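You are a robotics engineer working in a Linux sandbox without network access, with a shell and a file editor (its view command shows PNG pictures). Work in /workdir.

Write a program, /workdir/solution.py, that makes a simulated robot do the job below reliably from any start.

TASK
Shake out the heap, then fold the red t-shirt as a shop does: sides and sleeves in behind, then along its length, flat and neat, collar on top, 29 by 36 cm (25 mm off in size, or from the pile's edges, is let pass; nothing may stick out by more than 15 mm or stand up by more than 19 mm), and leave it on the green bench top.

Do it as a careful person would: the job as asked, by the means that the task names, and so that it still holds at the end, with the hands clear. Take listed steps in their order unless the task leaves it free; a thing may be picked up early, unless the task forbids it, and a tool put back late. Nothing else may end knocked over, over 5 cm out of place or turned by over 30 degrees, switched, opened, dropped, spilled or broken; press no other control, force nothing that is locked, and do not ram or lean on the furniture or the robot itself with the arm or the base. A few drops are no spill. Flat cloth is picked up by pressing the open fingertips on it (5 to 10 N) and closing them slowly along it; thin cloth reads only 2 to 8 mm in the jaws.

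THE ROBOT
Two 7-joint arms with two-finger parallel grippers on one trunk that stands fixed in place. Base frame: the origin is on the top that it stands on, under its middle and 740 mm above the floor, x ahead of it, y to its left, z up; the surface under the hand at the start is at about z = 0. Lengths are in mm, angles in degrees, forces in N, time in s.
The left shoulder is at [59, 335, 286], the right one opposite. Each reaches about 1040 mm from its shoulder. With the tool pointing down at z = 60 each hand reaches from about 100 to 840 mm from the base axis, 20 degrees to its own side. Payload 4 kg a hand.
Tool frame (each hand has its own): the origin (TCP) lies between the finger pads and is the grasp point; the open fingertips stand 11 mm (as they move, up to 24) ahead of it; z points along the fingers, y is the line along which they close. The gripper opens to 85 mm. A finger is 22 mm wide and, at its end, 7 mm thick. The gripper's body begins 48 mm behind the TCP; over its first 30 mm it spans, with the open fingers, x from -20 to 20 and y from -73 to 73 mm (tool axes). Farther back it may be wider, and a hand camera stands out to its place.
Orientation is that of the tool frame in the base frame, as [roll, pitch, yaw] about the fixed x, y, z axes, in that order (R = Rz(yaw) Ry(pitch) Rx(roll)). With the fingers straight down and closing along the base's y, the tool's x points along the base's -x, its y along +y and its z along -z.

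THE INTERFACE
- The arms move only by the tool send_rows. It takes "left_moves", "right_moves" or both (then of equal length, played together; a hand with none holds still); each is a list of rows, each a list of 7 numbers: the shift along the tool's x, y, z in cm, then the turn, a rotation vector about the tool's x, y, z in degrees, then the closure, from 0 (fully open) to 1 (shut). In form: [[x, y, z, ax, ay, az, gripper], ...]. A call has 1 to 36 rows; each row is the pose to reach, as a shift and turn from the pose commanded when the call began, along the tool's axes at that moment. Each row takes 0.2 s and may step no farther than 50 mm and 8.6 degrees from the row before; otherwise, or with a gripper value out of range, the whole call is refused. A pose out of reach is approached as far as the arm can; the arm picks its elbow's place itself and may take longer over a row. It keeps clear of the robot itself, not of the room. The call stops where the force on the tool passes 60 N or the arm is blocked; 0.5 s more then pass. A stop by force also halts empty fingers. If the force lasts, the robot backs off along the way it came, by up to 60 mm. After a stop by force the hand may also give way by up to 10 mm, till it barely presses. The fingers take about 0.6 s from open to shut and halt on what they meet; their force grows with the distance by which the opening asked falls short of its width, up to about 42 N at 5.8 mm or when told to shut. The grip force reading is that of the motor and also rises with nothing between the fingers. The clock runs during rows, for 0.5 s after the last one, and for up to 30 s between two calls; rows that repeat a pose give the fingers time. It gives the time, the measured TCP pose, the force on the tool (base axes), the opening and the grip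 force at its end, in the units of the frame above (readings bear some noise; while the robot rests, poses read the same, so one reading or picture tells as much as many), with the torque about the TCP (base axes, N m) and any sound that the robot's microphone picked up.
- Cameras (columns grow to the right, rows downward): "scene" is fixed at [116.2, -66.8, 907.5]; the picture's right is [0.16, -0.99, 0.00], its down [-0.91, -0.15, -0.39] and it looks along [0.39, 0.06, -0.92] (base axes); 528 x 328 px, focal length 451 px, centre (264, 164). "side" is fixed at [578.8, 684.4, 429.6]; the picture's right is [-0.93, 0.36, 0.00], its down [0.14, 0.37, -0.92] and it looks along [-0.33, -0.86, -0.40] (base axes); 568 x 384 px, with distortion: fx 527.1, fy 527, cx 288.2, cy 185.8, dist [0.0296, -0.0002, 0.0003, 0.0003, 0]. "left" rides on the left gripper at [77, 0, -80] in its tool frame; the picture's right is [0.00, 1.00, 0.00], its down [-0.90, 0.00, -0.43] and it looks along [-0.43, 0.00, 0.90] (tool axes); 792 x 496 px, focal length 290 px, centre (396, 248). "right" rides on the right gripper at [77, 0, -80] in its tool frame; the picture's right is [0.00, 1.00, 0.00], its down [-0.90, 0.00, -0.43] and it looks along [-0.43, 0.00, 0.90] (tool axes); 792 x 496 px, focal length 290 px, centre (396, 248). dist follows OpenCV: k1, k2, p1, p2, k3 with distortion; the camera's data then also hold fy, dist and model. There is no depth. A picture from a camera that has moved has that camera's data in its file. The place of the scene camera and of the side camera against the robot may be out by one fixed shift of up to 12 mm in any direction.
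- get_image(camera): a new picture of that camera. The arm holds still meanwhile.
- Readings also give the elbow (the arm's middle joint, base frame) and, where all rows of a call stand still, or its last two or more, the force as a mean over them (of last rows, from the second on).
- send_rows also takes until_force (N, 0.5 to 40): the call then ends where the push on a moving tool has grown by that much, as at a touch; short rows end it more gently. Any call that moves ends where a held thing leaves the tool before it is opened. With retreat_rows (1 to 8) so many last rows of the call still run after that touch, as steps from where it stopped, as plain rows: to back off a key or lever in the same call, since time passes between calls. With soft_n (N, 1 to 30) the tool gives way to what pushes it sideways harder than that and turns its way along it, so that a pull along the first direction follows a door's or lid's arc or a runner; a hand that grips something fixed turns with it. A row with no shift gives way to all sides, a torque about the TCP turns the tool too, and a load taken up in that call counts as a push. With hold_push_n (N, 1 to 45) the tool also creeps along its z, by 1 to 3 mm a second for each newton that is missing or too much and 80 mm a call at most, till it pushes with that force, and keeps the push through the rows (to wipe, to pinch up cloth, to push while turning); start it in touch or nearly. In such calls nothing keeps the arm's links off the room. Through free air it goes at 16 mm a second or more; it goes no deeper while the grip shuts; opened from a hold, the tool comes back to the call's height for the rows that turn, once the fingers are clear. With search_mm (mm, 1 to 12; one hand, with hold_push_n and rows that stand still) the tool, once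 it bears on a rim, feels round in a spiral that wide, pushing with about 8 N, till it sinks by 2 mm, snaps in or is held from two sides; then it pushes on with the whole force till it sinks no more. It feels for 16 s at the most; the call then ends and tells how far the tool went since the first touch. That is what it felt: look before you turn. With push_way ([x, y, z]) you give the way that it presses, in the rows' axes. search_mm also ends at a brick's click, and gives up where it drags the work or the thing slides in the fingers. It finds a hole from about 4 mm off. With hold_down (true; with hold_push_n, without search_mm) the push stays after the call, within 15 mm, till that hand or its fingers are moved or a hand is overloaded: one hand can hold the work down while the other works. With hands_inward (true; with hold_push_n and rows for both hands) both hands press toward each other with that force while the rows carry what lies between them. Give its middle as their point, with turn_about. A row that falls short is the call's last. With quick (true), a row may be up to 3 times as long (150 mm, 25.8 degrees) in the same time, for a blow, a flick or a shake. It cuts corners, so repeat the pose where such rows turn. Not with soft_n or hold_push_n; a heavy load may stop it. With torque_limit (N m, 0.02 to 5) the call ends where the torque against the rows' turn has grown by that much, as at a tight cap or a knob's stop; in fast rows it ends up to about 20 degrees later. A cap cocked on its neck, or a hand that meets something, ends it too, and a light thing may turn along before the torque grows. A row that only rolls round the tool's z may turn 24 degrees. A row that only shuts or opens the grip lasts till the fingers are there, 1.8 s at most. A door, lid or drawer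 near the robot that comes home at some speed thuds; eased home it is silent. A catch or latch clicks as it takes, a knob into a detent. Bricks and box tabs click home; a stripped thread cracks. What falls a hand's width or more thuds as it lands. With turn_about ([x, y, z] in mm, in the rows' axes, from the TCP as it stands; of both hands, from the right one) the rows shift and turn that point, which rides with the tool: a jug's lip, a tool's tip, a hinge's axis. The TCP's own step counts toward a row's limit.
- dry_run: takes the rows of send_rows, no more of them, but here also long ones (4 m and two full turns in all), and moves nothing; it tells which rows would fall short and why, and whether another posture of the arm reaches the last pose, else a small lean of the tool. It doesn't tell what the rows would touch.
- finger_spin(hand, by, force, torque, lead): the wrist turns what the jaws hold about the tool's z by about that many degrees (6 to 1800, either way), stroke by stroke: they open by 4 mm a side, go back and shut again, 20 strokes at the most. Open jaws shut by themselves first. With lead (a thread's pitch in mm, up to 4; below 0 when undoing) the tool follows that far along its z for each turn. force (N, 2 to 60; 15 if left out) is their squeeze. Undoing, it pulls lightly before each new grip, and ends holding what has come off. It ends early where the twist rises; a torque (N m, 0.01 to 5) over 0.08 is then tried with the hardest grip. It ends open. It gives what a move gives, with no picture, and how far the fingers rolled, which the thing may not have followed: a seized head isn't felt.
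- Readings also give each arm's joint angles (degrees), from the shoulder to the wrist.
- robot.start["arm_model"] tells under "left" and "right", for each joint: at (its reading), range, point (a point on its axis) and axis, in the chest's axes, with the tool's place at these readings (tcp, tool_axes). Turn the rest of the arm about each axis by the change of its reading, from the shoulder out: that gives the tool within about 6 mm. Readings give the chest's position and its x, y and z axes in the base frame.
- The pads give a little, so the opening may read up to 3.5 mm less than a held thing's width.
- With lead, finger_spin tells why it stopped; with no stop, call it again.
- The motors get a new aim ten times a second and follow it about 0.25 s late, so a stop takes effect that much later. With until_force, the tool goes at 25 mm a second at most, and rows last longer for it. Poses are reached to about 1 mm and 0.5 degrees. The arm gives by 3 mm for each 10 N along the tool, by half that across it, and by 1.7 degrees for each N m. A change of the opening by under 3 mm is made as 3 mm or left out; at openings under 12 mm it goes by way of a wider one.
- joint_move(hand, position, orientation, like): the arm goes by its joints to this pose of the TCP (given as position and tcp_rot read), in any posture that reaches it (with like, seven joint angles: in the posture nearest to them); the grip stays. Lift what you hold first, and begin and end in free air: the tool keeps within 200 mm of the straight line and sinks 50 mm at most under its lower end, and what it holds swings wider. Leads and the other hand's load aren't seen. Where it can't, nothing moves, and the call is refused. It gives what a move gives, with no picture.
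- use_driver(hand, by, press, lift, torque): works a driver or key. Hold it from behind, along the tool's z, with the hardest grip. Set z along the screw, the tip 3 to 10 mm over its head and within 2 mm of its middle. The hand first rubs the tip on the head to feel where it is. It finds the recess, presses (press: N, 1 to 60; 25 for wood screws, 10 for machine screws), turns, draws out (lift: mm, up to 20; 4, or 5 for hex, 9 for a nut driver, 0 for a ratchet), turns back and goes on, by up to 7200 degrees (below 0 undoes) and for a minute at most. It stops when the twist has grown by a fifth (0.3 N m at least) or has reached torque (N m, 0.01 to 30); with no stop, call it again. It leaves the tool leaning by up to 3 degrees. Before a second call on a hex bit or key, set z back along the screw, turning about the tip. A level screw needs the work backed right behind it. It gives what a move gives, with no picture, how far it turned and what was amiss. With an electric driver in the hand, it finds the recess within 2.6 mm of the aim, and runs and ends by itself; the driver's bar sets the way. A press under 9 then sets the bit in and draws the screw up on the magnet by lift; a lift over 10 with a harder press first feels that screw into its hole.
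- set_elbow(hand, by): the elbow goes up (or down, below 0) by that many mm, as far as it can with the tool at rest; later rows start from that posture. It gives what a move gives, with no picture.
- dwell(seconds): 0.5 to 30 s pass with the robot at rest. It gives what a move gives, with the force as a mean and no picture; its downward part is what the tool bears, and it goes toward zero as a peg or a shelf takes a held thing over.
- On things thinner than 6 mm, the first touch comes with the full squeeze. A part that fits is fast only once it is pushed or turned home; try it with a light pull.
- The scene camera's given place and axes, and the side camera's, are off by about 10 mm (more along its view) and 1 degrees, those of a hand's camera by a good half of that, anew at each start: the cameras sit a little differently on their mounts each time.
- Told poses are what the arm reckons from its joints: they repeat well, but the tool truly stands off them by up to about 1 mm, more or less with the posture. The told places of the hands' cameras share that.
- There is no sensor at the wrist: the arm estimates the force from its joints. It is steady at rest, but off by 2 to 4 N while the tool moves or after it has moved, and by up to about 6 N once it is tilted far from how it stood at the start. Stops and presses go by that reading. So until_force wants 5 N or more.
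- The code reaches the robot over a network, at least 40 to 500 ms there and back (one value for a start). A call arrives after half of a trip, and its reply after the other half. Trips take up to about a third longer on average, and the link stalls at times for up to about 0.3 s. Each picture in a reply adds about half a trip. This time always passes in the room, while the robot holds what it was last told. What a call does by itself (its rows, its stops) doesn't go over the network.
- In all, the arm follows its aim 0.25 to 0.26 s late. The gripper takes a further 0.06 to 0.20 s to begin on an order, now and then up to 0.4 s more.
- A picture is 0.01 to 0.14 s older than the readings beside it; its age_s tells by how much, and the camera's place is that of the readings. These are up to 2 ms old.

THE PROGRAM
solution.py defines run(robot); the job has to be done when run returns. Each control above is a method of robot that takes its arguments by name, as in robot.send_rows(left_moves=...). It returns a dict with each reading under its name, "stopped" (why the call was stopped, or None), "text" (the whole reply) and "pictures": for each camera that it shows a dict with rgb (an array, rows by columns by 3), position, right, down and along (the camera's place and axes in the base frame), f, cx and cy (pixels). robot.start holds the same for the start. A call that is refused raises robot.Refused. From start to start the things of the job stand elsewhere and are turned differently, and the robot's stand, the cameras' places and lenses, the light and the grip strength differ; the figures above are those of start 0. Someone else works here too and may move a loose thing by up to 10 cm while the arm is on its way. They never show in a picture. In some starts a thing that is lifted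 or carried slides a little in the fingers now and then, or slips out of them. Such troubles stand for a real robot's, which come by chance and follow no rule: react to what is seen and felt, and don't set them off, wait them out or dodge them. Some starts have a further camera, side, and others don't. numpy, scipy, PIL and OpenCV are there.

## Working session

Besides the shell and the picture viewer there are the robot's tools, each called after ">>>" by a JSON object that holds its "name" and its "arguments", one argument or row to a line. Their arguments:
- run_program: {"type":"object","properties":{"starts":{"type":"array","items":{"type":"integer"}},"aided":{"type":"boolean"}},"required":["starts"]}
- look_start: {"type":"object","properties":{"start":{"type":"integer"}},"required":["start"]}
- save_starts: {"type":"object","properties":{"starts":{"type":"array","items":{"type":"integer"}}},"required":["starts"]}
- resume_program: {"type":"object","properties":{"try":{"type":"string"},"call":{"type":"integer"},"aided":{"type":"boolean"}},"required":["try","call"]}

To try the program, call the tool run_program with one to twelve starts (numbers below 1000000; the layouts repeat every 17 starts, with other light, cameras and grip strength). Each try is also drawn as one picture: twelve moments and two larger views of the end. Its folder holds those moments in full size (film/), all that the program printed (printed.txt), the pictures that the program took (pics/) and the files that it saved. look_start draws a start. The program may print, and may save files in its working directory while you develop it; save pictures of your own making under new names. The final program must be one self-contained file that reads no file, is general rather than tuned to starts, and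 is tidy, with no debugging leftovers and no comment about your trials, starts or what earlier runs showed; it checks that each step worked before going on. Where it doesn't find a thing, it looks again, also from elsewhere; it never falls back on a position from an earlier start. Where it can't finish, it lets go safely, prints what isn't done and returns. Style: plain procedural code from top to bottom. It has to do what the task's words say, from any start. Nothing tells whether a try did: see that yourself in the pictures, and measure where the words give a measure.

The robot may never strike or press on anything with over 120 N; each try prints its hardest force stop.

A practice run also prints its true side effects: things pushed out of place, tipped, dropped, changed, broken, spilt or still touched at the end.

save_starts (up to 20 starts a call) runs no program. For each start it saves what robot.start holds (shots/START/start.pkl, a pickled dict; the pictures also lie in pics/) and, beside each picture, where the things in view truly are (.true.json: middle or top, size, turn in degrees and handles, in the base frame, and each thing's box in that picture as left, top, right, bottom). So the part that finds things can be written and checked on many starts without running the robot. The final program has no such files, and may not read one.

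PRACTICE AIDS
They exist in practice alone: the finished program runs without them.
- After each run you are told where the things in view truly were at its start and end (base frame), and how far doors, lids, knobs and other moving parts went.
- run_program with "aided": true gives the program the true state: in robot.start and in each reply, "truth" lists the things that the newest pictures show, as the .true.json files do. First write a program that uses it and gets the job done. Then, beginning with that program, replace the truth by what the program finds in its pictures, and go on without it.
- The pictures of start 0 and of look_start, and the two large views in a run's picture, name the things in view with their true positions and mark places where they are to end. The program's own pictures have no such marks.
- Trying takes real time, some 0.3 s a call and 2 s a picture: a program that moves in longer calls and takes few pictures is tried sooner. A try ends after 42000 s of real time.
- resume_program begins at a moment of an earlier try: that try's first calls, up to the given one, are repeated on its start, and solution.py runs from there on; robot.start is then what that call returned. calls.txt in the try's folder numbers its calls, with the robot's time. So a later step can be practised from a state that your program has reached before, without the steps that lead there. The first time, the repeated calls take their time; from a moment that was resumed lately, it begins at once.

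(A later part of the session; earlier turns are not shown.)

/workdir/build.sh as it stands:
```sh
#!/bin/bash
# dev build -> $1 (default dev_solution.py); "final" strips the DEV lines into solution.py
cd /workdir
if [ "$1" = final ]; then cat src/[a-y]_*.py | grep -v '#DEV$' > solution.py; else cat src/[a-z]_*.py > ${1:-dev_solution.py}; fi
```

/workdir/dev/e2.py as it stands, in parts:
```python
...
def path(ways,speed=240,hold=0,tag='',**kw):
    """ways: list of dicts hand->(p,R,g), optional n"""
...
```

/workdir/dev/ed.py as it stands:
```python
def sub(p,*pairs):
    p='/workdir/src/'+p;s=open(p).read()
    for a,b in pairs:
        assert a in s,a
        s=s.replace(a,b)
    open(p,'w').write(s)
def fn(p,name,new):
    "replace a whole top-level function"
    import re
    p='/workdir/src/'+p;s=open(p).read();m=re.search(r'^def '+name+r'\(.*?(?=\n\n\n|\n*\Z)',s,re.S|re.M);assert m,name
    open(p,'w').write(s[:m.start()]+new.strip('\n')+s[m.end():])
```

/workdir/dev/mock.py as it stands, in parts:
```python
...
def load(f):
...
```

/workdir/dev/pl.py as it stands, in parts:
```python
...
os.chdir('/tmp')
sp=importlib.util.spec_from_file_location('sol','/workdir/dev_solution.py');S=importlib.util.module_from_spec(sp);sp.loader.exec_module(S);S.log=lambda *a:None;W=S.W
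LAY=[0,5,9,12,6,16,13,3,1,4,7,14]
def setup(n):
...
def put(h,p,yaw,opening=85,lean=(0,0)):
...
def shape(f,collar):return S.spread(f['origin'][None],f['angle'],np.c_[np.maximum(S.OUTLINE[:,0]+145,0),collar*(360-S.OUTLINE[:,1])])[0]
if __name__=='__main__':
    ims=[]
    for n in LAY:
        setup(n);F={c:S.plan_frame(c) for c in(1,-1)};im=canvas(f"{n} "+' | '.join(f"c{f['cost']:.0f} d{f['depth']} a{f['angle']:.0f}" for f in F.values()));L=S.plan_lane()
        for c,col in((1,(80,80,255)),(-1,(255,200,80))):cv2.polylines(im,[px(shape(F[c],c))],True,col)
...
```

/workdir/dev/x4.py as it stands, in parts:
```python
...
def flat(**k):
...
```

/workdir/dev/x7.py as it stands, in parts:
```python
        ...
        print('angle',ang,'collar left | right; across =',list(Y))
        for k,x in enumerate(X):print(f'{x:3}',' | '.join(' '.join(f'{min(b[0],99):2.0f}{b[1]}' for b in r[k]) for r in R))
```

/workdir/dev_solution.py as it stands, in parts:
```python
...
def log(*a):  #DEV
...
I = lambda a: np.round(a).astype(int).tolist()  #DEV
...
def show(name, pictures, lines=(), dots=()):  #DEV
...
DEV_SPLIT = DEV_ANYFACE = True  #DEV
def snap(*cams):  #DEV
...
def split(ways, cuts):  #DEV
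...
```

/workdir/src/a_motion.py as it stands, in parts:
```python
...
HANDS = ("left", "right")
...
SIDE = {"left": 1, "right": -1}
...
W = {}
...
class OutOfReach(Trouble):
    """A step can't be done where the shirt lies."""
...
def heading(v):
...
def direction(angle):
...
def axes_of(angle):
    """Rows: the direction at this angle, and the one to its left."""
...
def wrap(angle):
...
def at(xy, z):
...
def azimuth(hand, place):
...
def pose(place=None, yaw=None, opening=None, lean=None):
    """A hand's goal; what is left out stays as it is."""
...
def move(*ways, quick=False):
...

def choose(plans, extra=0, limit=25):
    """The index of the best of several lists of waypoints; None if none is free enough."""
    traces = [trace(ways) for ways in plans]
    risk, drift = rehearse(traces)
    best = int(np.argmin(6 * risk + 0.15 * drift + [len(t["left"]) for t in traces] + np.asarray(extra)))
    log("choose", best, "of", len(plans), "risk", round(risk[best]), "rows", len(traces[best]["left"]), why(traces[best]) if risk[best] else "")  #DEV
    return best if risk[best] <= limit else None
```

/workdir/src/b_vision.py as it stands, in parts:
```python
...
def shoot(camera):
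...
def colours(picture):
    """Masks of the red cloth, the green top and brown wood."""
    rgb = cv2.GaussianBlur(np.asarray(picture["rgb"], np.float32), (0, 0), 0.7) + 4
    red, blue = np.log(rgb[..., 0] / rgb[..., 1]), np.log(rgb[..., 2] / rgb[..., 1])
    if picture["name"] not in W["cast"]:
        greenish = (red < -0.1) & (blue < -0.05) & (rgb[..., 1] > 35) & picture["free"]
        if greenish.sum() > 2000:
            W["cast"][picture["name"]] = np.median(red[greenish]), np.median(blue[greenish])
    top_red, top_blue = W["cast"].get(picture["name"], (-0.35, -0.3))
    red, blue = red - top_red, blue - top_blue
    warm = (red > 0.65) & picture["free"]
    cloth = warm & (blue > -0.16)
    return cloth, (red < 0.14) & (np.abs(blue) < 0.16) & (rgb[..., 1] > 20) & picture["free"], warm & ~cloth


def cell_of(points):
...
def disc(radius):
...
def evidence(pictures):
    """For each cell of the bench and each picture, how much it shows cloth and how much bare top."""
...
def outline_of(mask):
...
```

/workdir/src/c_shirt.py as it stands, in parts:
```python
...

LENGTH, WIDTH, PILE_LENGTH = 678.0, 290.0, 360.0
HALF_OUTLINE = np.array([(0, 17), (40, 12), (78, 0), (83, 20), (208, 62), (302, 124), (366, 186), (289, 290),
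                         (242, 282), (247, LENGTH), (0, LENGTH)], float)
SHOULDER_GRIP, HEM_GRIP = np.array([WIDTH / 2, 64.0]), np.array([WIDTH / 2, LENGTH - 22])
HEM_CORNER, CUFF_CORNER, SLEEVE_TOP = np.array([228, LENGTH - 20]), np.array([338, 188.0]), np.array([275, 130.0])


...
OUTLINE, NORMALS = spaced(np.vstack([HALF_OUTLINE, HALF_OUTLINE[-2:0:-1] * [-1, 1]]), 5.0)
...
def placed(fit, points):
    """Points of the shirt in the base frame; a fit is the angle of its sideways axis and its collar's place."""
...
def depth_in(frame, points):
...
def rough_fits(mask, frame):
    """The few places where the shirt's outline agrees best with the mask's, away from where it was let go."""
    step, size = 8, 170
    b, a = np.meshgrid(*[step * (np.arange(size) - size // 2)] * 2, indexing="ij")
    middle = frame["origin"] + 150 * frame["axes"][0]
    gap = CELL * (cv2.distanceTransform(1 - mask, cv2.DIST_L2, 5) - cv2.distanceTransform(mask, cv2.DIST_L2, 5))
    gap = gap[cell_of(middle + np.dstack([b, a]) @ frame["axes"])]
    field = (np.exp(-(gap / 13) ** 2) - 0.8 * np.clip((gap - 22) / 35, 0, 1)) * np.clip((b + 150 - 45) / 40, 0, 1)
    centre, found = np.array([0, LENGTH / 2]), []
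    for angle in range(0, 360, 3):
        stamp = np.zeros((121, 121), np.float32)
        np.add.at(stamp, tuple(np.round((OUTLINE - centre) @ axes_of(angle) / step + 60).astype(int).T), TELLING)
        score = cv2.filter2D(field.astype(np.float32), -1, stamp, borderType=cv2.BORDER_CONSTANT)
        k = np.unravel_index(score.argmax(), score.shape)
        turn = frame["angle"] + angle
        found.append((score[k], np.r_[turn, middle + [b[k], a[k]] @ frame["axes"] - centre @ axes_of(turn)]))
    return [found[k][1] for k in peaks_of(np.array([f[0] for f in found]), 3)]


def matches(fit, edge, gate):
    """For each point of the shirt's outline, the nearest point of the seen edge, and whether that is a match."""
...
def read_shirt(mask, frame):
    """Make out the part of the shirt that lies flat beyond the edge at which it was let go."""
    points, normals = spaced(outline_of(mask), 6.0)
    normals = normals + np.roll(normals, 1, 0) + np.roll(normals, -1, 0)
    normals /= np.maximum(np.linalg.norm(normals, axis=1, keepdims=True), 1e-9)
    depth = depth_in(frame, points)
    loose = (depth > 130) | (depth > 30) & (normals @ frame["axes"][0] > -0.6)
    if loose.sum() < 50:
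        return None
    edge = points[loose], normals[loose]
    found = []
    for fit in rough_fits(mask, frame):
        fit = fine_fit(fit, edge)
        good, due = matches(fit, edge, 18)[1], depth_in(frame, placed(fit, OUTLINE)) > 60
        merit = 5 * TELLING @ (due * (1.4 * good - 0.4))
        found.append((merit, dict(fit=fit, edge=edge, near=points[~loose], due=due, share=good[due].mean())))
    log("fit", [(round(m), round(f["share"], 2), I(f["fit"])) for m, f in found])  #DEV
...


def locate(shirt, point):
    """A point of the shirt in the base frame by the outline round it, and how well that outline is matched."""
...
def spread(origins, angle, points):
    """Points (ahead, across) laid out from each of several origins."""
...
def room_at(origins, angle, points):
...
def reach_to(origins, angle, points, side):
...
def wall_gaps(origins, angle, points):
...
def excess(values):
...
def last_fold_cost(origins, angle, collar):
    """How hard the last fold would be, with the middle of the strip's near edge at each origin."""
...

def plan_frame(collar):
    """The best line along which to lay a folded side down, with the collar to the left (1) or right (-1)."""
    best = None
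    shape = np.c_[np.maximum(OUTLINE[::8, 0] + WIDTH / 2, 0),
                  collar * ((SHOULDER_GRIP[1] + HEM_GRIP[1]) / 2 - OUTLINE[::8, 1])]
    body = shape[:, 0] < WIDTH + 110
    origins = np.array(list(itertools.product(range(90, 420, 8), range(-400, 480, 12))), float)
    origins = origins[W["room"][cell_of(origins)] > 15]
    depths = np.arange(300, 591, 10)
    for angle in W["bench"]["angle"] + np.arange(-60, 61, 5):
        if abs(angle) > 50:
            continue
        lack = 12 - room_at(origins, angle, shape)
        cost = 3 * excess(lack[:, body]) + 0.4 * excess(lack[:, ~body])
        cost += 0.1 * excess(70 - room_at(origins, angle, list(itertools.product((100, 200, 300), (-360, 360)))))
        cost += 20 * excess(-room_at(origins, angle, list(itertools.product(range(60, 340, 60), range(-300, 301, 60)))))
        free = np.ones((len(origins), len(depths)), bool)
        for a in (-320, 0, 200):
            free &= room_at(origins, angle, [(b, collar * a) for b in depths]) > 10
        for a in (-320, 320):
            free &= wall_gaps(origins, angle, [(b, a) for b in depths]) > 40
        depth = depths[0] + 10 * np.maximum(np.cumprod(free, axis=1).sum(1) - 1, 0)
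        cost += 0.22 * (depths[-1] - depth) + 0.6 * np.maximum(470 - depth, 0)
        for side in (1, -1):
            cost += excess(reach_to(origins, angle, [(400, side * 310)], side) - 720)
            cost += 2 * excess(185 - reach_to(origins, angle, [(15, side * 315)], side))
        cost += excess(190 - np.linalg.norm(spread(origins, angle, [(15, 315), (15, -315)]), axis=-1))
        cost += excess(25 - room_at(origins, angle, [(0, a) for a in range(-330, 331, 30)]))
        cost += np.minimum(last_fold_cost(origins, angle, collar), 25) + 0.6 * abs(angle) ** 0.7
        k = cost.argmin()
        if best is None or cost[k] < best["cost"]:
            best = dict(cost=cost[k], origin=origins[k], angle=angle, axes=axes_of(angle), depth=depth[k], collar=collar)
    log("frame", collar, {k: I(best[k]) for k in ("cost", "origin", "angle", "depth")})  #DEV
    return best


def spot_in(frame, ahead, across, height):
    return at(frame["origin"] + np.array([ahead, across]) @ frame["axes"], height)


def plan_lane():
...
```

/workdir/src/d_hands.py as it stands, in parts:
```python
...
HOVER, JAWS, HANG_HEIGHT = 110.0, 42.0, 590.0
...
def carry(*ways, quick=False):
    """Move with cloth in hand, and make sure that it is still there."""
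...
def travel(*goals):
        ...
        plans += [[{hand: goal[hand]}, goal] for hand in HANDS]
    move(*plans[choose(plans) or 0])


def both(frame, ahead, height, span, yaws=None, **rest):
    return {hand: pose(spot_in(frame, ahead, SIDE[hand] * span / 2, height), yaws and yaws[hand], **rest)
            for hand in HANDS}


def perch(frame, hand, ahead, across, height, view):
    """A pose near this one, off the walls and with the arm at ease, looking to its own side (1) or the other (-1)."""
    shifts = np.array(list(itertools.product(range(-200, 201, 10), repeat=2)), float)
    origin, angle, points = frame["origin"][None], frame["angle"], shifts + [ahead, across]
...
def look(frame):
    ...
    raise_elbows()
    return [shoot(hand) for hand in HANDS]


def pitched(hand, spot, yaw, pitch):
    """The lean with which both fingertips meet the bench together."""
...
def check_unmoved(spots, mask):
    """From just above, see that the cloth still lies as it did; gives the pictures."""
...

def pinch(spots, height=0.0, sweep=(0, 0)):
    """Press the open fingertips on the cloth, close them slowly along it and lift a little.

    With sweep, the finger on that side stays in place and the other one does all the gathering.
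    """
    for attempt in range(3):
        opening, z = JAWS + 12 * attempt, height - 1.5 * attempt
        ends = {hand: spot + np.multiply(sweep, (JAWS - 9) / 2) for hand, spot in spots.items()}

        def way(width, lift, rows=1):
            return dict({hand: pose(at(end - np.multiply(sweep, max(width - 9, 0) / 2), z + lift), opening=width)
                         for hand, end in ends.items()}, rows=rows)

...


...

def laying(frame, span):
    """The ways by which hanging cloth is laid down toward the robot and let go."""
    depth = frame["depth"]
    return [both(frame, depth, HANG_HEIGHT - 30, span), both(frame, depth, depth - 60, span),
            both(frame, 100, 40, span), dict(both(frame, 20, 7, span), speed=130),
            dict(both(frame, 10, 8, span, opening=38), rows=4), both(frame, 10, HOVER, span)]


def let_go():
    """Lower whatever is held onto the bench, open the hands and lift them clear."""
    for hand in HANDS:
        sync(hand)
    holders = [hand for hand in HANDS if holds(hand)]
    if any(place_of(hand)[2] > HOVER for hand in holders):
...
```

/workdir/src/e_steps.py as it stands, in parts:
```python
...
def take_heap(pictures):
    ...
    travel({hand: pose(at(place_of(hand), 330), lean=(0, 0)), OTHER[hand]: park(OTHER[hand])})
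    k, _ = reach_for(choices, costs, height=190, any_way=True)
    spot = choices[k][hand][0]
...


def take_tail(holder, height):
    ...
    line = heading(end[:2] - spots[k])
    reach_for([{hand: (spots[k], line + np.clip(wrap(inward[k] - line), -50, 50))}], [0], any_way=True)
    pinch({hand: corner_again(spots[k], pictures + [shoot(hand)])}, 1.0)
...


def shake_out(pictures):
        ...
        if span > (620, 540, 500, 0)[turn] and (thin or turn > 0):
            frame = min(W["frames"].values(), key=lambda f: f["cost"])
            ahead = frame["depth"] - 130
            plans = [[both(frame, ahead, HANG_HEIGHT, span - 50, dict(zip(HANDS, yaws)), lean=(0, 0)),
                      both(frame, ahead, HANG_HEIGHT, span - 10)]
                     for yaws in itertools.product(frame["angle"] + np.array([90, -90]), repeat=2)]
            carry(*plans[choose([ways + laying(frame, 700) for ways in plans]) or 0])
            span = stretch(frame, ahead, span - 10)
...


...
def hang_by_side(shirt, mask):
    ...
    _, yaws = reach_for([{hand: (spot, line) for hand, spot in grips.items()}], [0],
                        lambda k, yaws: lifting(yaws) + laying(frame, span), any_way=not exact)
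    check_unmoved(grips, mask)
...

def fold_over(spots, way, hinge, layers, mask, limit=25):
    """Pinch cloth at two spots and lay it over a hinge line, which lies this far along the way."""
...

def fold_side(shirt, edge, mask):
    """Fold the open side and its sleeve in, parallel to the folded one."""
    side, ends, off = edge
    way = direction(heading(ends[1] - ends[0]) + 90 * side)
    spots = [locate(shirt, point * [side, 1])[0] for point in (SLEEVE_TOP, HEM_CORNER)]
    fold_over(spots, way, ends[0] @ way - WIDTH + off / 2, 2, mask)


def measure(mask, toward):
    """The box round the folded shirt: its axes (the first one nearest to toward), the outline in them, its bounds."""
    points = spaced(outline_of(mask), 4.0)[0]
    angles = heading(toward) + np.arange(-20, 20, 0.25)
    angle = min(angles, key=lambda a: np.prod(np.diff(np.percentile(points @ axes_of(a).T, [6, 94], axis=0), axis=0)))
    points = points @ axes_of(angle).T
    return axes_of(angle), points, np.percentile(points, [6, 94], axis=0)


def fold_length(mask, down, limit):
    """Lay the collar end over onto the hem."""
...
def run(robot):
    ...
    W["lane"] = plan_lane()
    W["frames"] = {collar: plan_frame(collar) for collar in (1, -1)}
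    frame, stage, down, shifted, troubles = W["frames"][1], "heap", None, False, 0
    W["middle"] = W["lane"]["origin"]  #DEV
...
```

View /workdir/v/a.png

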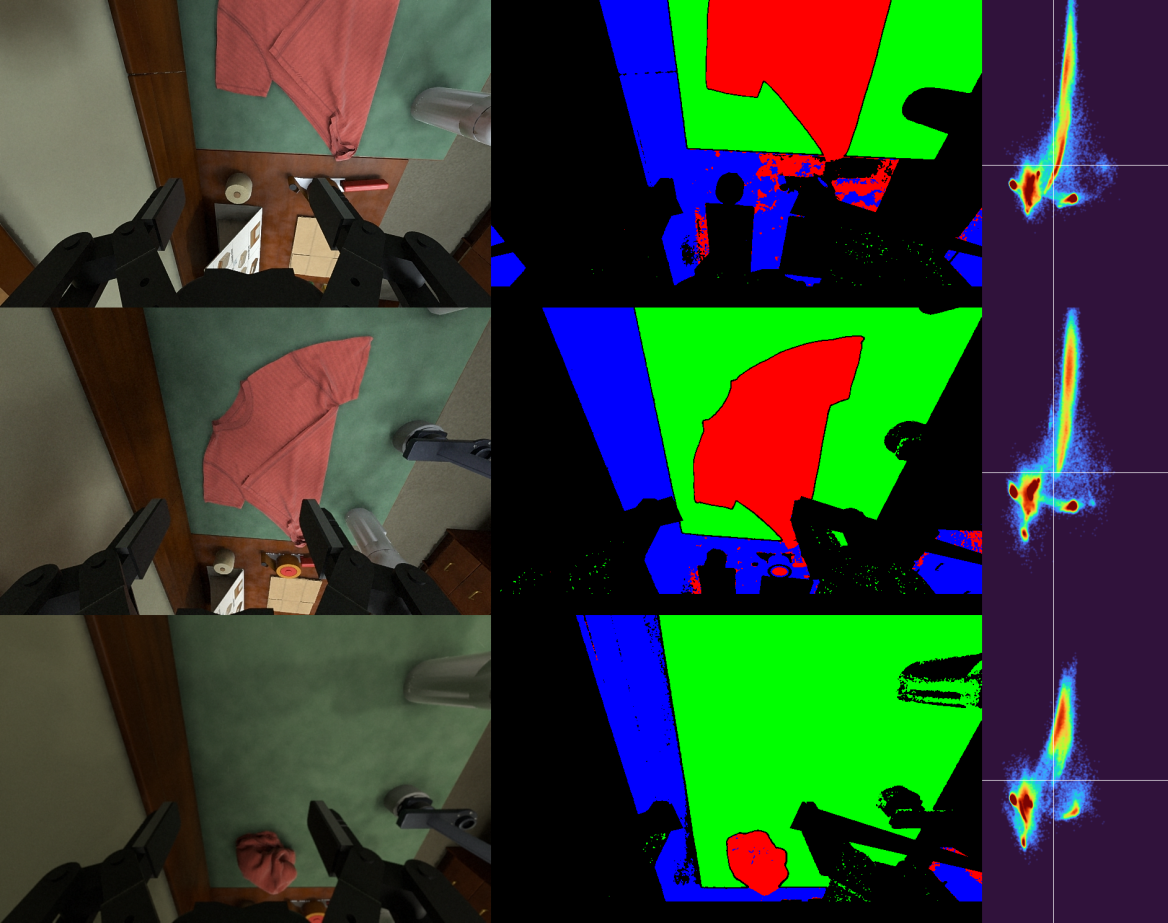

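```bash
cd /workdir; cp -r src dev/src_wave2; cat > /tmp/e1.py <<'E'
import sys;sys.path.insert(0,'/workdir/dev')
from ed import *
sub('b_vision.py',("cloth = warm & (blue > -0.16)","cloth = warm & (blue > -0.14) & (blue + 0.9 * red > 0.67)"))
sub('c_shirt.py',
("""LENGTH, WIDTH, PILE_LENGTH = 678.0, 290.0, 360.0""","""LENGTH, WIDTH, PILE_LENGTH = 678.0, 290.0, 360.0"""),
("""SHOULDER_GRIP, HEM_GRIP = np.array([WIDTH / 2, 64.0]), np.array([WIDTH / 2, LENGTH - 22])
HEM_CORNER, CUFF_CORNER, SLEEVE_TOP = np.array([228, LENGTH - 20]), np.array([338, 188.0]), np.array([275, 130.0])
""","""SHOULDER_GRIP, HEM_GRIP = np.array([WIDTH / 2 + 5, 65.0]), np.array([WIDTH / 2 + 10, LENGTH - 22])
HEM_CORNER, CUFF_CORNER, SLEEVE_ROOT = np.array([228, LENGTH - 20]), np.array([338, 188.0]), np.array([225, 112.0])
# How far the sleeve and the body reach from the fold of the other side, and how far inside its edges the
# folded strip is taken.
SLEEVE_DROP, BODY_DROP, INSET = 511.0, 392.0, 38.0
"""),
("""    field = (np.exp(-(gap / 13) ** 2) - 0.8 * np.clip((gap - 22) / 35, 0, 1)) * np.clip((b + 150 - 45) / 40, 0, 1)
""","""    astray = np.clip((gap - 22) / 35, 0, 1) * np.where(b + 150 < frame["extent"] - 30, 0.8, 0.1)
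    field = (np.exp(-(gap / 13) ** 2) - astray) * np.clip((b + 150 - 45) / 40, 0, 1)
"""),
("""        good, due = matches(fit, edge, 18)[1], depth_in(frame, placed(fit, OUTLINE)) > 60
""","""        good, out = matches(fit, edge, 18)[1], depth_in(frame, placed(fit, OUTLINE))
        due = (out > 60) & (good | (out < frame["extent"] - 30))
"""))
fn('c_shirt.py','plan_frame','''
def plan_frame(collar):
    """The best line along which to lay the shirt down: by a folded side, with the collar to the left (1) or right
    (-1), or by two far corners (0). A sleeve for which the bench is too shallow is to be tucked under."""
    origins = np.array(list(itertools.product(range(40, 420, 6), range(-400, 480, 12))), float)
    origins = origins[W["room"][cell_of(origins)] > 0]
    half, depths, found = 296 if collar else 375, np.arange(250, 591, 5), []

    def run_of(free):
        return depths[np.maximum(np.cumprod(free, axis=1).sum(1) - 1, 0)]

    for angle in W["bench"]["angle"] + np.arange(-60, 61, 3):
        if abs(angle) > 50:
            continue
        limits, cost = {}, np.full(len(origins), 0.6 * abs(angle) ** 0.7)
        for side in (1, -1):
            line, end = [(b, side * half) for b in depths], [(15, side * half)]
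            limits[side] = run_of((wall_gaps(origins, angle, line) > 28) & (reach_to(origins, angle, line, side) < 880))
            near = reach_to(origins, angle, end, side)
            cost += 2 * excess(150 - near) + 0.3 * excess(200 - near) + excess(near - 700)
            cost += 2 * excess(130 - np.linalg.norm(spread(origins, angle, end), axis=-1))
            cost += excess(30 - room_at(origins, angle, end))
        limits = {side: np.minimum(limits[side], limits[-side] + (40 if side == -collar else 160)) for side in (1, -1)}
        edge = room_at(origins, angle, [(0, a) for a in np.linspace(-half - 20, half + 20, 25)])
        cost += 3 * excess(3 - edge) + 0.2 * excess(25 - edge)
        depth = (limits[1] + limits[-1]) / 2 + 0.3 * collar * (limits[1] - limits[-1])
        for across in (collar * 240, collar * 100) if collar else (-170, 0, 170):
            depth = np.minimum(depth, run_of(room_at(origins, angle, [(b, across) for b in depths]) > 10))
        if collar:
            extent = np.where(depth >= SLEEVE_DROP + 10, SLEEVE_DROP, np.minimum(depth - 5, 465))
            cost += 0.15 * (590 - depth) + 25 * (extent < SLEEVE_DROP) + 1.5 * np.maximum(425 - depth, 0)
            cost += 2 * np.maximum(BODY_DROP + 15 - limits[-collar], 0)
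            body = [(BODY_DROP, collar * a) for a in range(-318, 260, 48)] + [(230, collar * 360), (145, collar * 350)]
            body += [(b, -collar * 318) for b in range(0, 392, 49)]
            cost += 3 * excess(8 - room_at(origins, angle, body)) + 0.2 * excess(60 - room_at(origins, angle, body))
            cost += excess(85 - wall_gaps(origins, angle, [(BODY_DROP - 20, -collar * 298)]))
            cost += 0.5 * np.maximum(extent + 50 - wall_gaps(origins, angle, [(0, collar * 200)])[:, 0], 0)
            for side in (1, -1):
                cost += excess(reach_to(origins, angle, [(400, side * 300)], side) - 700)
            cost += np.min([last_fold_cost(origins + shift * direction(angle), angle, collar) + 0.1 * shift + 30 * (shift > 0)
                            for shift in (0, 40, 80, 120)], axis=0)
        else:
            extent = depth + 30
            cost += 0.05 * (590 - depth) + 0.7 * np.maximum(500 - depth, 0) + 0.03 * np.abs(origins[:, 1])
            sides = room_at(origins, angle, [(b, side * (400 - b / 2)) for b in (0, 150, 300) for side in (1, -1)])
            cost += excess(20 - sides) + 0.3 * excess(90 - sides)
        k = cost.argmin()
        found.append(dict(cost=cost[k], origin=origins[k], angle=angle, axes=axes_of(angle), extent=extent[k],
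                          limits={hand: limits[SIDE[hand]][k] for hand in HANDS}, tuck=collar and extent[k] < SLEEVE_DROP))
    best = min(found, key=lambda frame: frame["cost"])
    best["hang"] = 2 * best["extent"] - SLEEVE_DROP - 4 if best["tuck"] else max(best["limits"].values()) - 130
    log("frame", collar, {k: I(best[k]) for k in ("cost", "origin", "angle", "extent")}, I(list(best["limits"].values())))  #DEV
    return best
''')
fn('d_hands.py','both','''
def both(frame, ahead, height, span, yaws=None, **rest):
    """Goals for the two hands, this far apart along a frame's line, but neither farther out than it may go."""
    out = {hand: min(ahead, frame["limits"][hand] if "limits" in frame else ahead) for hand in HANDS}
    half = np.sqrt(max(span ** 2 - (out["left"] - out["right"]) ** 2, 0)) / 2
    return {hand: pose(spot_in(frame, out[hand], SIDE[hand] * half, height), yaws and yaws[hand], **rest)
            for hand in HANDS}
''')
fn('d_hands.py','laying','''
def laying(frame, span):
    """The ways by which hanging cloth is laid down toward the robot and let go."""
    near, far = sorted(frame["limits"].values())
    if frame["tuck"]:
        far = min(far, frame["extent"] + 25)
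    first = (frame["hang"], SLEEVE_DROP + 4) if frame["tuck"] else (far, HANG_HEIGHT - 30)
    drag = 60 if near > 550 else 30
    return [both(frame, *first, span), both(frame, far, far - drag, span),
            both(frame, min(near, far), min(near, far) - drag, span),
            both(frame, 100, 40, span), dict(both(frame, 20, 7, span), speed=130),
            dict(both(frame, 10, 8, span, opening=38), rows=4), both(frame, 10, HOVER, span)]
''')
fn('d_hands.py','reach_for','''
def reach_for(choices, costs, then=lambda choice, yaws: [], height=HOVER, turns=(45, -45), limit=25):
    """Bring open hands over one of several sets of grips (by hand: a spot, and the line of the pleat to be pinched).

    The wrists are turned so that the ways given by then(choice, yaws) can follow; if need be, the hands lean or the
    pleat lies askew by one of the turns. Gives the choice and the yaws.
    """
    best = None
    for skews, pitches, leaders in (((), (0,), (None,)), ((), (0, 14, -14), (None,) + HANDS),
                                    (turns, (0,), (None,) + HANDS)):
        plans, notes, extra = [], [], []
        for k, grips in enumerate(choices):
            for twists in itertools.product(itertools.product((0, *skews), (0, 180)), repeat=len(grips)):
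                yaws = {hand: azimuth(hand, spot) + wrap(line + sum(twist) - azimuth(hand, spot))
                        for (hand, (spot, line)), twist in zip(grips.items(), twists)}
                rest = [{hand: pose(at(grips[hand][0], 0)) for hand in grips}] + then(k, yaws)
                for leans, leader in itertools.product(itertools.product(pitches, repeat=len(grips)), leaders):
                    if leader is None or len(grips) == 2:
                        over = {hand: pose(at(spot, height), yaws[hand], JAWS, pitched(hand, spot, yaws[hand], pitch))
                                for (hand, (spot, _)), pitch in zip(grips.items(), leans)}
                        ways = [{leader: over[leader]}, over] if leader else [over]
                        plans.append(ways + rest)
                        notes.append((k, yaws, ways))
                        extra.append(costs[k] + np.abs(leans).sum() / 3 + np.abs(twists)[:, 0].sum() / 3)
        index, risk = choose(plans, extra)
        if best is None or risk < best[0] - 3:
            best = risk, *notes[index]
        if best[0] <= 6:
            break
    if best[0] > limit:
        raise OutOfReach("the arms can't do it from here")
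    move(*best[3])
    return best[1:3]
''')
sub('a_motion.py',('''def choose(plans, extra=0, limit=25):
    """The index of the best of several lists of waypoints; None if none is free enough."""''','''def choose(plans, extra=0):
    """The index of the best of several lists of waypoints, and its risk."""'''),("return best if risk[best] <= limit else None","return best, risk[best]"))
sub('d_hands.py',("move(*plans[choose(plans) or 0])","move(*plans[choose(plans)[0]])"),
('''def pinch(spots, height=0.0, sweep=(0, 0)):
    """Press the open fingertips on the cloth, close them slowly along it and lift a little.

    With sweep, the finger on that side stays in place and the other one does all the gathering.
    """
    for attempt''','''def pinch(spots, height=0.0, toward=(0, 0)):
    """Press the open fingertips on the cloth, close them slowly along it and lift a little.

    With toward, the finger on that side stays in place and the other one does all the gathering.
    """
    sweep = {hand: direction(W["state"][hand][3] + 90) for hand in spots}
    sweep = {hand: line * np.sign(line @ toward) for hand, line in sweep.items()}
    for attempt'''),
("spot + np.multiply(sweep, (JAWS - 9) / 2)","spot + sweep[hand] * (JAWS - 9) / 2"),("end - np.multiply(sweep, max(width - 9, 0) / 2)","end - sweep[hand] * max(width - 9, 0) / 2"),
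("""    return [shoot(hand) for hand in HANDS]


def pitched""","""    return [shoot(hand) for hand in HANDS]


def pitched"""))
fn('e_steps.py','fold_over','''
def rolling(hands, starts, ends, way, top, rests, yaws):
    """The ways by which pinched cloth is rolled over from its starts to its ends, let go and stroked flat."""
    peaks = np.minimum(top, 0.38 * (ends - starts) @ way)
    slopes = peaks[:, None] * way / 0.78
    yaws = {hand: yaw + (heading(way) - yaw) % 180 - 90 for hand, yaw in yaws.items()}

    def stage(spots, heights, opening=0, **pace):
        return dict({hand: pose(at(spot, height), yaws[hand], opening, (0, 0))
                     for hand, spot, height in zip(hands, spots, heights)}, **pace)

    return [stage(starts + slopes, peaks, speed=200), stage(ends - slopes, peaks, speed=220),
            stage(ends, rests, speed=130), stage(ends + 10 * way, rests, JAWS, rows=4),
            stage(ends + 60 * way, rests + 4, JAWS, rows=3), stage(ends + 65 * way, [HOVER] * 2, JAWS)]


def take_to_fold(spots, layers, mask, ends, way, top, rests, limit=25):
    """Pinch cloth at two spots so that it can be rolled over; gives the ways for that as a function of its ends."""
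    starts, orders = spots + way * JAWS / 2, [HANDS, HANDS[::-1]]
    if abs((spots[0] - spots[1])[1]) > 400:
        orders = [orders[int(spots[0][1] < spots[1][1])]]
    choices = [{hand: (spot, heading(way) + 90) for hand, spot in zip(order, spots)} for order in orders]
    show("fold", W["pictures"], [outline_of(mask)], list(spots) + list(ends))  #DEV
    k, yaws = reach_for(choices, [0] * len(choices), limit=limit,
                        then=lambda k, yaws: rolling(orders[k], starts, ends, way, top, rests, yaws))
    grips = dict(zip(orders[k], spots))
    check_unmoved(grips, mask)
    pinch(grips, (layers - 2) * 1.2, way)
    return lambda ends: rolling(orders[k], starts, ends, way, top, rests, yaws)
''')
fn('e_steps.py','fold_side','''
def fold_side(shirt, edge, mask):
    """Fold the open side and its sleeve in, parallel to the folded one."""
    side, ends, off = edge
    way = direction(heading(ends[1] - ends[0]) + 90 * side)
    sleeve = np.linspace(*[locate(shirt, point * [side, 1])[0] for point in (SLEEVE_ROOT, CUFF_CORNER)], 40)
    spots = np.array([sleeve[np.nonzero(mask[cell_of(sleeve - 16 * way)])[0].max(initial=0)],
                      locate(shirt, HEM_CORNER * [side, 1])[0]])
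    starts, hinge = spots + way * JAWS / 2, ends[0] @ way - WIDTH + 4 + off / 2
    ends = starts + 2 * (hinge - starts @ way)[:, None] * way
    ways = take_to_fold(spots, 2, mask, ends, way, 140, np.array([14.0, 9.0]))(ends)
    if DEV_SPLIT: return split(ways, (3, 4))  #DEV
    carry(*ways[:3])
    move(*ways[3:])
''')
fn('e_steps.py','fold_length','''
def hem_of(pictures, axes, low, high):
    """Where the strip's hem is: how far along at its two ends, and how far across at its middle."""
    bare = cv2.morphologyEx((evidence(pictures)[1].max(0) > 0.5).astype(np.uint8), cv2.MORPH_OPEN, disc(4)) > 0

    def scan(starts, axis, sign):
        line = np.array(starts)[:, None] + np.arange(170)[:, None] * sign * np.eye(2)[axis]
        seen = bare[cell_of(line @ axes)]
        found = line[np.arange(len(line)), seen.argmax(1), axis][seen.any(1) & ~seen[:, 0]]
        return np.median(found) if len(found) > 2 else np.nan

    steps = np.arange(0, 61, 10)
    ends = [scan([(high[0] - 70, edge + sign * (35 + s)) for s in steps], 0, 1) for edge, sign in ((low[1], 1), (high[1], -1))]
    sides = [scan([(high[0] - 25 - s, edge + sign * 60) for s in steps], 1, -sign) for edge, sign in ((low[1], 1), (high[1], -1))]
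    return np.array(ends + sides)


def fold_length(pictures, mask, down, limit):
    """Roll the collar end over till the shoulders lie on the hem."""
    axes, points, (low, high) = measure(mask, down)
    log("strip", I(high - low), I(low - points.min(0)), I(points.max(0) - high), "widths", [round(np.ptp(points[np.abs(points[:, 0] - high[0] + a) < 12, 1])) for a in range(590, 0, -80)])  #DEV
    shoulders = points[np.abs(points[:, 0] - (points[:, 0].min() + 95)) < 25, 1]
    lanes = np.array([shoulders.min() + INSET, shoulders.max() - INSET])
    tops = [points[np.abs(points[:, 1] - lane) < 8, 0].min() for lane in lanes]
    hem = hem_of(pictures, axes, low, high)
    hem = np.where(np.isnan(hem), [high[0], high[0], low[1], high[1]], hem)

    def ends(hem):
        return np.c_[hem[:2] - 25, lanes - lanes.mean() + hem[2:].mean()] @ axes

    spots = np.c_[np.add(tops, JAWS / 2), lanes] @ axes
    ways = take_to_fold(spots, 4, mask, ends(hem), axes[0], 85, np.array([21.0, 21.0]), limit)
    carry(*ways(ends(hem))[:2])
    slid = hem_of([shoot(hand) for hand in HANDS], axes, low, high) - hem
    log("hem slid", slid.round(), "lanes", I(lanes), "hem", I(hem))  #DEV
    for pair in (slice(0, 2), slice(2, 4)):
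        known = np.abs(slid[pair]) < 60
        hem[pair] += np.where(known, slid[pair], slid[pair][known].sum())
    if DEV_SPLIT: snap("side"); return split(ways(ends(hem))[2:], (1, 2))  #DEV
    move(*ways(ends(hem))[2:])
''')
sub('e_steps.py',
("height=190, any_way=True)","height=190, turns=(90,))"),("[0], any_way=True)","[0], turns=(90,))"),("any_way=not exact)","turns=(45, -45) if exact else (90,))"),
("""            frame = min(W["frames"].values(), key=lambda f: f["cost"])
            ahead = frame["depth"] - 130
""","""            frame = W["frames"][0]
            ahead = frame["hang"]
"""),("for ways in plans]) or 0])","for ways in plans])[0]])"),('ahead = frame["depth"] - 130','ahead = frame["hang"]'),
("for collar in (1, -1)}","for collar in (1, -1, 0)}"),("fold_length(mask, down,","fold_length(pictures, mask, down,"),
('W["frames"][1], "heap"','W["frames"][0], "heap"'))
E
python3 /tmp/e1.py; ./build.sh; cat > dev/x6.py <<'E'
from pl import *
import itertools,multiprocessing as mp
class Stop(Exception):pass
def f3risk(o,ang,collar,full=False):
    f=dict(origin=np.array(o,float),axes=S.axes_of(ang),angle=ang);way=-collar*f['axes'][1]
    spots=np.array([S.spot_in(f,b,collar*311,0)[:2] for b in(38,248)]);ends=np.array([S.spot_in(f,b,-collar*293,0)[:2] for b in(38,248)])
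    if (W['room'][S.cell_of(np.vstack([spots,ends]))]<0).any():return 99,'.'
    best=(99,'.')
    for views in ((1,1),(-1,-1)):
        for h,v in zip(S.HANDS,views):g=S.perch(f,h,240,S.SIDE[h]*210,450,v);put(h,g[:3],g[3])
        plans=[];notes=[]
        for order in(S.HANDS,S.HANDS[::-1]):
            for fl in itertools.product((0,180),repeat=2):
                yaws={h:S.azimuth(h,p)+S.wrap(ang+q-S.azimuth(h,p)) for h,p,q in zip(order,spots,fl)}
                over={h:S.pose(S.at(p,110),yaws[h],42,S.pitched(h,p,yaws[h],0)) for h,p in zip(order,spots)}
                plans.append([over,{h:S.pose(S.at(p,0)) for h,p in zip(order,spots)}]+S.rolling(order,spots+way*21,ends,way,85,np.array([21.,21]),yaws));notes.append(order[0][0])
        k,r=S.choose(plans)
        if r<best[0]:best=r,notes[k]
        if r<3:break
    return best
def row(a):
    x,ang=a;setup(0);W['bench'].update(wall=2000,left=2000,right=-2000);W['room'][:]=50;S.why=lambda r:'';return [f3risk(np.array([x,y])@S.axes_of(ang),ang,-1) for y in Y]
Y=range(-120,481,50)
if __name__=='__main__':
    for ang,X in((15,(240,280,320)),(0,(140,165,190,215,260)),(-10,(90,115,140,165,190,240)),(-20,(60,85,110,140,200)),(-30,(40,70,100,130,190)),(-45,(10,50,90,130,190))):
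        with mp.Pool(2) as p:R=p.map(row,[(x,ang) for x in X],1)
        print('angle',ang,'collar right; across =',list(Y))
        for x,r in zip(X,R):print(f'{x:3}',' '.join(f'{min(b[0],99):2.0f}{b[1]}' for b in r))
E
cd dev; time OMP_NUM_THREADS=1 python3 x6.py
```

```text
angle 15 collar right; across = [-120, -70, -20, 30, 80, 130, 180, 230, 280, 330, 380, 430, 480]
240 83l 62r 43r 47r 61r 65l 70l 94l 99. 99. 99. 99. 99.
280 97l 53l 14r 16r 28l 27l 31l 74r 81r 99. 99. 99. 99.
320 99. 57l 11r 13r 10l  7l 32r 34r 56r 99. 99. 99. 99.
angle 0 collar right; across = [-120, -70, -20, 30, 80, 130, 180, 230, 280, 330, 380, 430, 480]
140 99. 73l 86l 72l 70l 62l 58l 54l 61l 69r 99. 99. 99.
165 99. 49l 56l 41r 51l 40l 38l 33l 41l 55r 99. 99. 99.
190 99. 39l 36l 29r 27r 17l 15l 12l 24l 38r 99. 99. 99.
215 99. 31l 15l 15l  7l  2l  2l  1l 16l 28r 99. 99. 99.
260 99. 40l  0l  0l  0l  0l  0l  0l  8r 25r 99. 99. 99.
angle -10 collar right; across = [-120, -70, -20, 30, 80, 130, 180, 230, 280, 330, 380, 430, 480]
 90 99. 99. 99. 99. 99. 50l 41l 42l 49l 52l 70r 99. 99.
115 99. 99. 99. 99. 72l 25l 14l 17l 18l 22l 61r 99. 99.
140 99. 99. 99. 97r 48l  3l  0l  0l  0l  8l 52r 99. 99.
165 99. 99. 99. 84l 28l  0l  0l  0l  0l 16r 46r 99. 99.
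190 99. 99. 85l 49l 19l  0l  0l  0l  0l  7r 39r 99. 99.
240 99. 99. 42l  4l  0l  0l  0l  0l  0l  0r 40r 99. 99.
angle -20 collar right; across = [-120, -70, -20, 30, 80, 130, 180, 230, 280, 330, 380, 430, 480]
 60 99. 99. 99. 99. 65l 25l 15l 17l 46l 47l 28l 87l 99.
 85 99. 99. 99. 99. 85l 15l  2l  0l 13l 14l 10l 79l 99.
110 99. 99. 99. 99. 99. 25l  0l  0l  0l  0l 15r 76r 99.
140 99. 99. 99. 99. 99. 37l  0l  0l  0l  0l  5r 67r 99.
200 99. 99. 99. 99. 68l 13l  0l  0l  0l  0l  8r 70r 99.
angle -30 collar right; across = [-120, -70, -20, 30, 80, 130, 180, 230, 280, 330, 380, 430, 480]
 40 99. 99. 99. 68l 26l 49l 67r 85l 58l 57l 25l 41l 91l
 70 99. 99. 99. 79l 37l 22l 18l 10l 29l 29l  2l 19l 99.
100 99. 99. 99. 99. 79l 17l  4l  4l  0l  0l  0l 25l 99.
130 99. 99. 99. 99. 99. 57l  2l  1l  0l  0l  0l 30r 99.
190 99. 99. 99. 99. 99. 90l 13l  0l  0l  0l  0l 50r 99.
angle -45 collar right; across = [-120, -70, -20, 30, 80, 130, 180, 230, 280, 330, 380, 430, 480]
 10 99. 99. 99. 99. 99. 99. 99. 98r 74r 77r 53l 18l  6l
 50 99. 99. 99. 99. 99. 99. 99. 99. 84r 76l 16l  0l  6l
 90 99. 99. 99. 99. 28l 15l 50l 78r 89l 19l  0l  0l  6l
130 99. 99. 99. 99. 78l 39l  9l 15l 14l  3l  0l  0l  8l
190 99. 99. 99. 99. 99. 99. 79l 13l  2l  0l  0l  0l 23l
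real	0m41.231s
user	1m10.191s
sys	0m0.458s
```

```bash
cd /workdir; cat > /tmp/e1.py <<'E'
import sys;sys.path.insert(0,'/workdir/dev')
from ed import *
fn('c_shirt.py','last_fold_cost','''
def last_fold_cost(origins, angle, collar):
    """How hard the last fold would be, with the middle of the strip's near edge at each origin: the hand on the
    collar's side carries the far shoulder, and the other one the near shoulder, past the post and the arms' feet."""
    far, axes = WIDTH - INSET, axes_of(angle)
    near_way = [(INSET, collar * a) for a in range(-350, 311, 33)]
    cost = excess(130 - np.linalg.norm(spread(origins, angle, near_way), axis=-1))
    for side in (1, -1):
        cost += excess(175 - reach_to(origins, angle, near_way, side))
    cost += excess(reach_to(origins, angle, [(far, -collar * 350)], collar) - 985)
    cost += excess(225 - reach_to(origins, angle, [(far, collar * 311)], collar))
    (_, aside), (ahead, across) = [((W["shoulder"][HANDS[(1 - side) // 2]] - origins) @ axes.T * [1, collar]).T
                                   for side in (-collar, collar)]
    cost += np.maximum(311 - aside - 665, 0) + np.maximum(across - 311 - 330, 0)
    cost += np.maximum(np.minimum(ahead + 45, 190 + 311 - across), 0) / 2
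    cost += excess(75 - wall_gaps(origins, angle, [(far, collar * 320), (far, -collar * 350)]))
    pile = spread(origins, angle, [(b, -collar * a) for b in (-12, WIDTH + 12) for a in (-10, 370)])
    return cost + 3 * excess(W["bench"]["left"] - pile @ W["bench"]["axes"][1])
''')
E
python3 /tmp/e1.py; ./build.sh; cat > dev/x7.py <<'E'
from x6 import *
def job(a):
    setup(0);W['bench'].update(wall=2000,left=-2000,right=-3000);W['room'][:]=50;S.why=lambda r:''
    c=S.last_fold_cost(np.array([a[:2]])@S.axes_of(a[2]),a[2],-1)[0]
    return c
rng=np.random.default_rng(0);A=np.c_[rng.uniform(20,300,3000),rng.uniform(-100,480,3000),rng.uniform(-48,12,3000)]
setup(0);W['bench'].update(wall=2000,left=-2000,right=-3000);W['bench']['axes']=W['bench']['axes'].copy();W['room'][:]=50;S.why=lambda r:''
def cost(a):
    B=W['bench'];l=B['left'];B['left']=-1e4;B['axes'][1]*=1
    c=S.last_fold_cost(np.array([a[:2]])@S.axes_of(a[2]),a[2],-1)[0];B['left']=l;return c
E
sed -n '/^def last_fold_cost/,/^def plan_frame/p' src/c_shirt.py | tail -6; python3 - <<'E'
import json
for n in (0,1):print(json.load(open(f'/workdir/shots/{n}/pics/000_scene.true.json'))['things'][0])
E
grep -h ^bench runs/010_start11/log.txt; sed -n '/^def setup/,/^def put/p' dev/pl.py | head -5
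```

```text
    cost += excess(75 - wall_gaps(origins, angle, [(far, collar * 320), (far, -collar * 350)]))
    pile = spread(origins, angle, [(b, -collar * a) for b in (-12, WIDTH + 12) for a in (-10, 370)])
    return cost + 3 * excess(W["bench"]["left"] - pile @ W["bench"]["axes"][1])


def plan_frame(collar):
{'name': 'green bench top', 'top': [348.0, -199.0, 0.0], 'size': [1278.0, 780.0], 'yaw': 90.0}
{'name': 'green bench top', 'top': [105.0, 37.0, 0.0], 'size': [1278.0, 780.0], 'yaw': 45.0}
bench [0.03, -43.9, 741.82, -841.43, 442.6, 7.29, 1.52, -1.1, 0.33, -0.38, 0.05, 2.86, -6.13, -7.92, 0.02, -0.55, -0.03] [450 904 202 845] 1.18
def setup(n):
    d=pickle.load(open(f'/workdir/shots/{n}/start.pkl','rb'));b=json.load(open(f'/workdir/shots/{n}/pics/000_scene.true.json'))['things'][0]
    W.clear();W.update(reply=dict(d),cast={},fix={});S.load_arms(d);ang=S.wrap(b['yaw']-90);ax=S.axes_of(ang);c=ax@b['top'][:2]
    W['bench']=B=dict(angle=ang,axes=ax,front=c[0]-390,wall=c[0]+390,right=c[1]-639,left=c[1]+639)
    back,left=np.moveaxis(S.GRID@ax.T,-1,0);strip=(back>B['front'])&(back<B['wall'])&(left>B['right']);W['top']=strip&(left<B['left']);W['area']=strip&(left<B['left']+85)
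```

```bash
cd /workdir; python3 - <<'E'
import sys;sys.path.insert(0,'/workdir/dev')
from ed import *
sub('c_shirt.py',('excess(W["bench"]["left"] - pile @ W["bench"]["axes"][1])','excess(pile @ W["bench"]["axes"][1] - W["bench"]["left"])'))
E
./build.sh; cat > dev/x7.py <<'E'
from x6 import *
rng=np.random.default_rng(0);A=np.c_[rng.uniform(20,300,4000),rng.uniform(-100,480,4000),rng.uniform(-48,12,4000)]
setup(0);W['bench'].update(wall=2000,left=2000,right=-2000);W['room'][:]=50;S.why=lambda r:''
cost=lambda a:S.last_fold_cost(np.array([a[:2]])@S.axes_of(a[2]),a[2],-1)[0]
def job(a):return f3risk(a[:2]@S.axes_of(a[2]),a[2],-1)[0]
if __name__=='__main__':
    f='/tmp/f3map.npy'
    if not os.path.exists(f):
        A=A[[cost(a)<90 for a in A]][:700]
        with mp.Pool(2) as p:np.save(f,np.c_[A,p.map(job,A,10)])
    D=np.load(f);C=np.array([cost(a) for a in D]);R=D[:,3]
    print(np.histogram2d(C,R,([0,1,10,25,50,999],[0,1,7,15,25,999]))[0].astype(int))
    print('missed bad',np.c_[D,C][(C<10)&(R>14)].round().astype(int).tolist());print('missed good',np.c_[D,C][(C>25)&(R<5)].round().astype(int).tolist())
E
cd dev; time OMP_NUM_THREADS=1 python3 x7.py
```

```text
[[191  19   5   3   2]
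 [ 34  13   6   4   4]
 [ 46   9   4   7  19]
 [ 36  25   5   7  56]
 [ 14  20  31  17 123]]
missed bad [[265, 55, 11, 31, 0], [83, 336, -44, 19, 6], [250, 48, 11, 39, 8], [204, 18, 1, 24, 0], [275, 5, -15, 39, 5], [204, -13, 1, 32, 1], [282, -6, -17, 53, 9], [252, -8, -11, 36, 7], [177, 91, -3, 22, 5], [188, 109, -1, 19, 5], [202, 4, 0, 24, 0], [228, -34, 2, 16, 8], [231, -16, 3, 22, 0], [82, 277, -22, 14, 10]]
missed good [[202, 148, -21, 4, 46], [240, 153, -25, 4, 28], [143, 273, -42, 4, 26], [240, 350, -25, 3, 36], [250, 330, -20, 3, 39], [290, 283, -15, 0, 34], [177, 376, -20, 4, 88], [88, 177, -25, 4, 70], [83, 400, -29, 4, 55], [61, 425, -36, 0, 38], [284, 254, -4, 0, 47], [295, 320, -23, 1, 33], [266, 315, -6, 0, 90], [228, 171, -28, 4, 51], [250, 220, 6, 4, 37], [276, 302, -4, 0, 89], [139, 228, -38, 4, 63], [251, 299, -4, 3, 75], [201, 347, -16, 0, 61], [215, 394, -31, 5, 43], [131, 413, -34, 1, 38], [130, 371, -21, 0, 59], [77, 385, -27, 0, 38], [254, 322, -8, 0, 83], [292, 269, -13, 0, 29], [92, 161, -17, 0, 50], [181, 235, -36, 0, 34], [282, 306, -17, 4, 43], [173, 233, -40, 2, 62], [265, 433, -43, 0, 27], [71, 221, -26, 4, 34], [233, 297, -14, 0, 29], [106, 174, -25, 2, 71], [57, 448, -41, 1, 45], [140, 186, -24, 0, 39], [246, 222, 3, 0, 28], [125, 187, -29, 2, 71], [286, 243, -42, 0, 40], [167, 182, -22, 0, 38], [225, 287, -46, 0, 26], [179, 263, -46, 3, 75], [229, 393, -34, 0, 26], [276, 233, -42, 4, 58], [187, 205, -33, 1, 65], [135, 355, -20, 0, 38], [134, 374, -21, 2, 69], [181, 325, -12, 3, 46], [206, 275, -7, 0, 27], [197, 340, -22, 0, 26], [90, 193, -26, 4, 40], [174, 195, -30, 0, 58], [204, 237, -40, 0, 56], [153, 170, -23, 0, 59], [234, 205, -35, 1, 62], [143, 198, -27, 0, 35], [211, 451, -43, 3, 41], [120, 211, -31, 3, 41], [196, 204, -30, 0, 45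], [126, 449, -43, 0, 31], [252, 301, -12, 1, 46], [205, 339, -14, 0, 64], [88, 166, -17, 0, 48], [235, 257, -4, 0, 30], [228, 313, -11, 0, 53], [175, 396, -30, 4, 48], [291, 298, -6, 1, 85], [139, 243, -38, 4, 31], [295, 260, -7, 3, 46], [224, 191, -28, 0, 34], [216, 237, -41, 2, 66], [180, 302, -9, 2, 36], [125, 157, -15, 0, 43], [239, 262, -43, 0, 44], [244, 279, -44, 0, 26], [248, 227, 2, 0, 31], [257, 275, -7, 0, 44], [134, 213, -30, 2, 28], [134, 432, -38, 2, 44], [299, 285, -48, 0, 31], [291, 225, 0, 0, 39], [213, 287, -11, 0, 26], [237, 275, -8, 0, 32], [274, 274, -2, 1, 68], [134, 216, -36, 4, 74], [254, 271, -5, 0, 46]]
real	0m51.941s
user	1m41.247s
sys	0m0.133s
```

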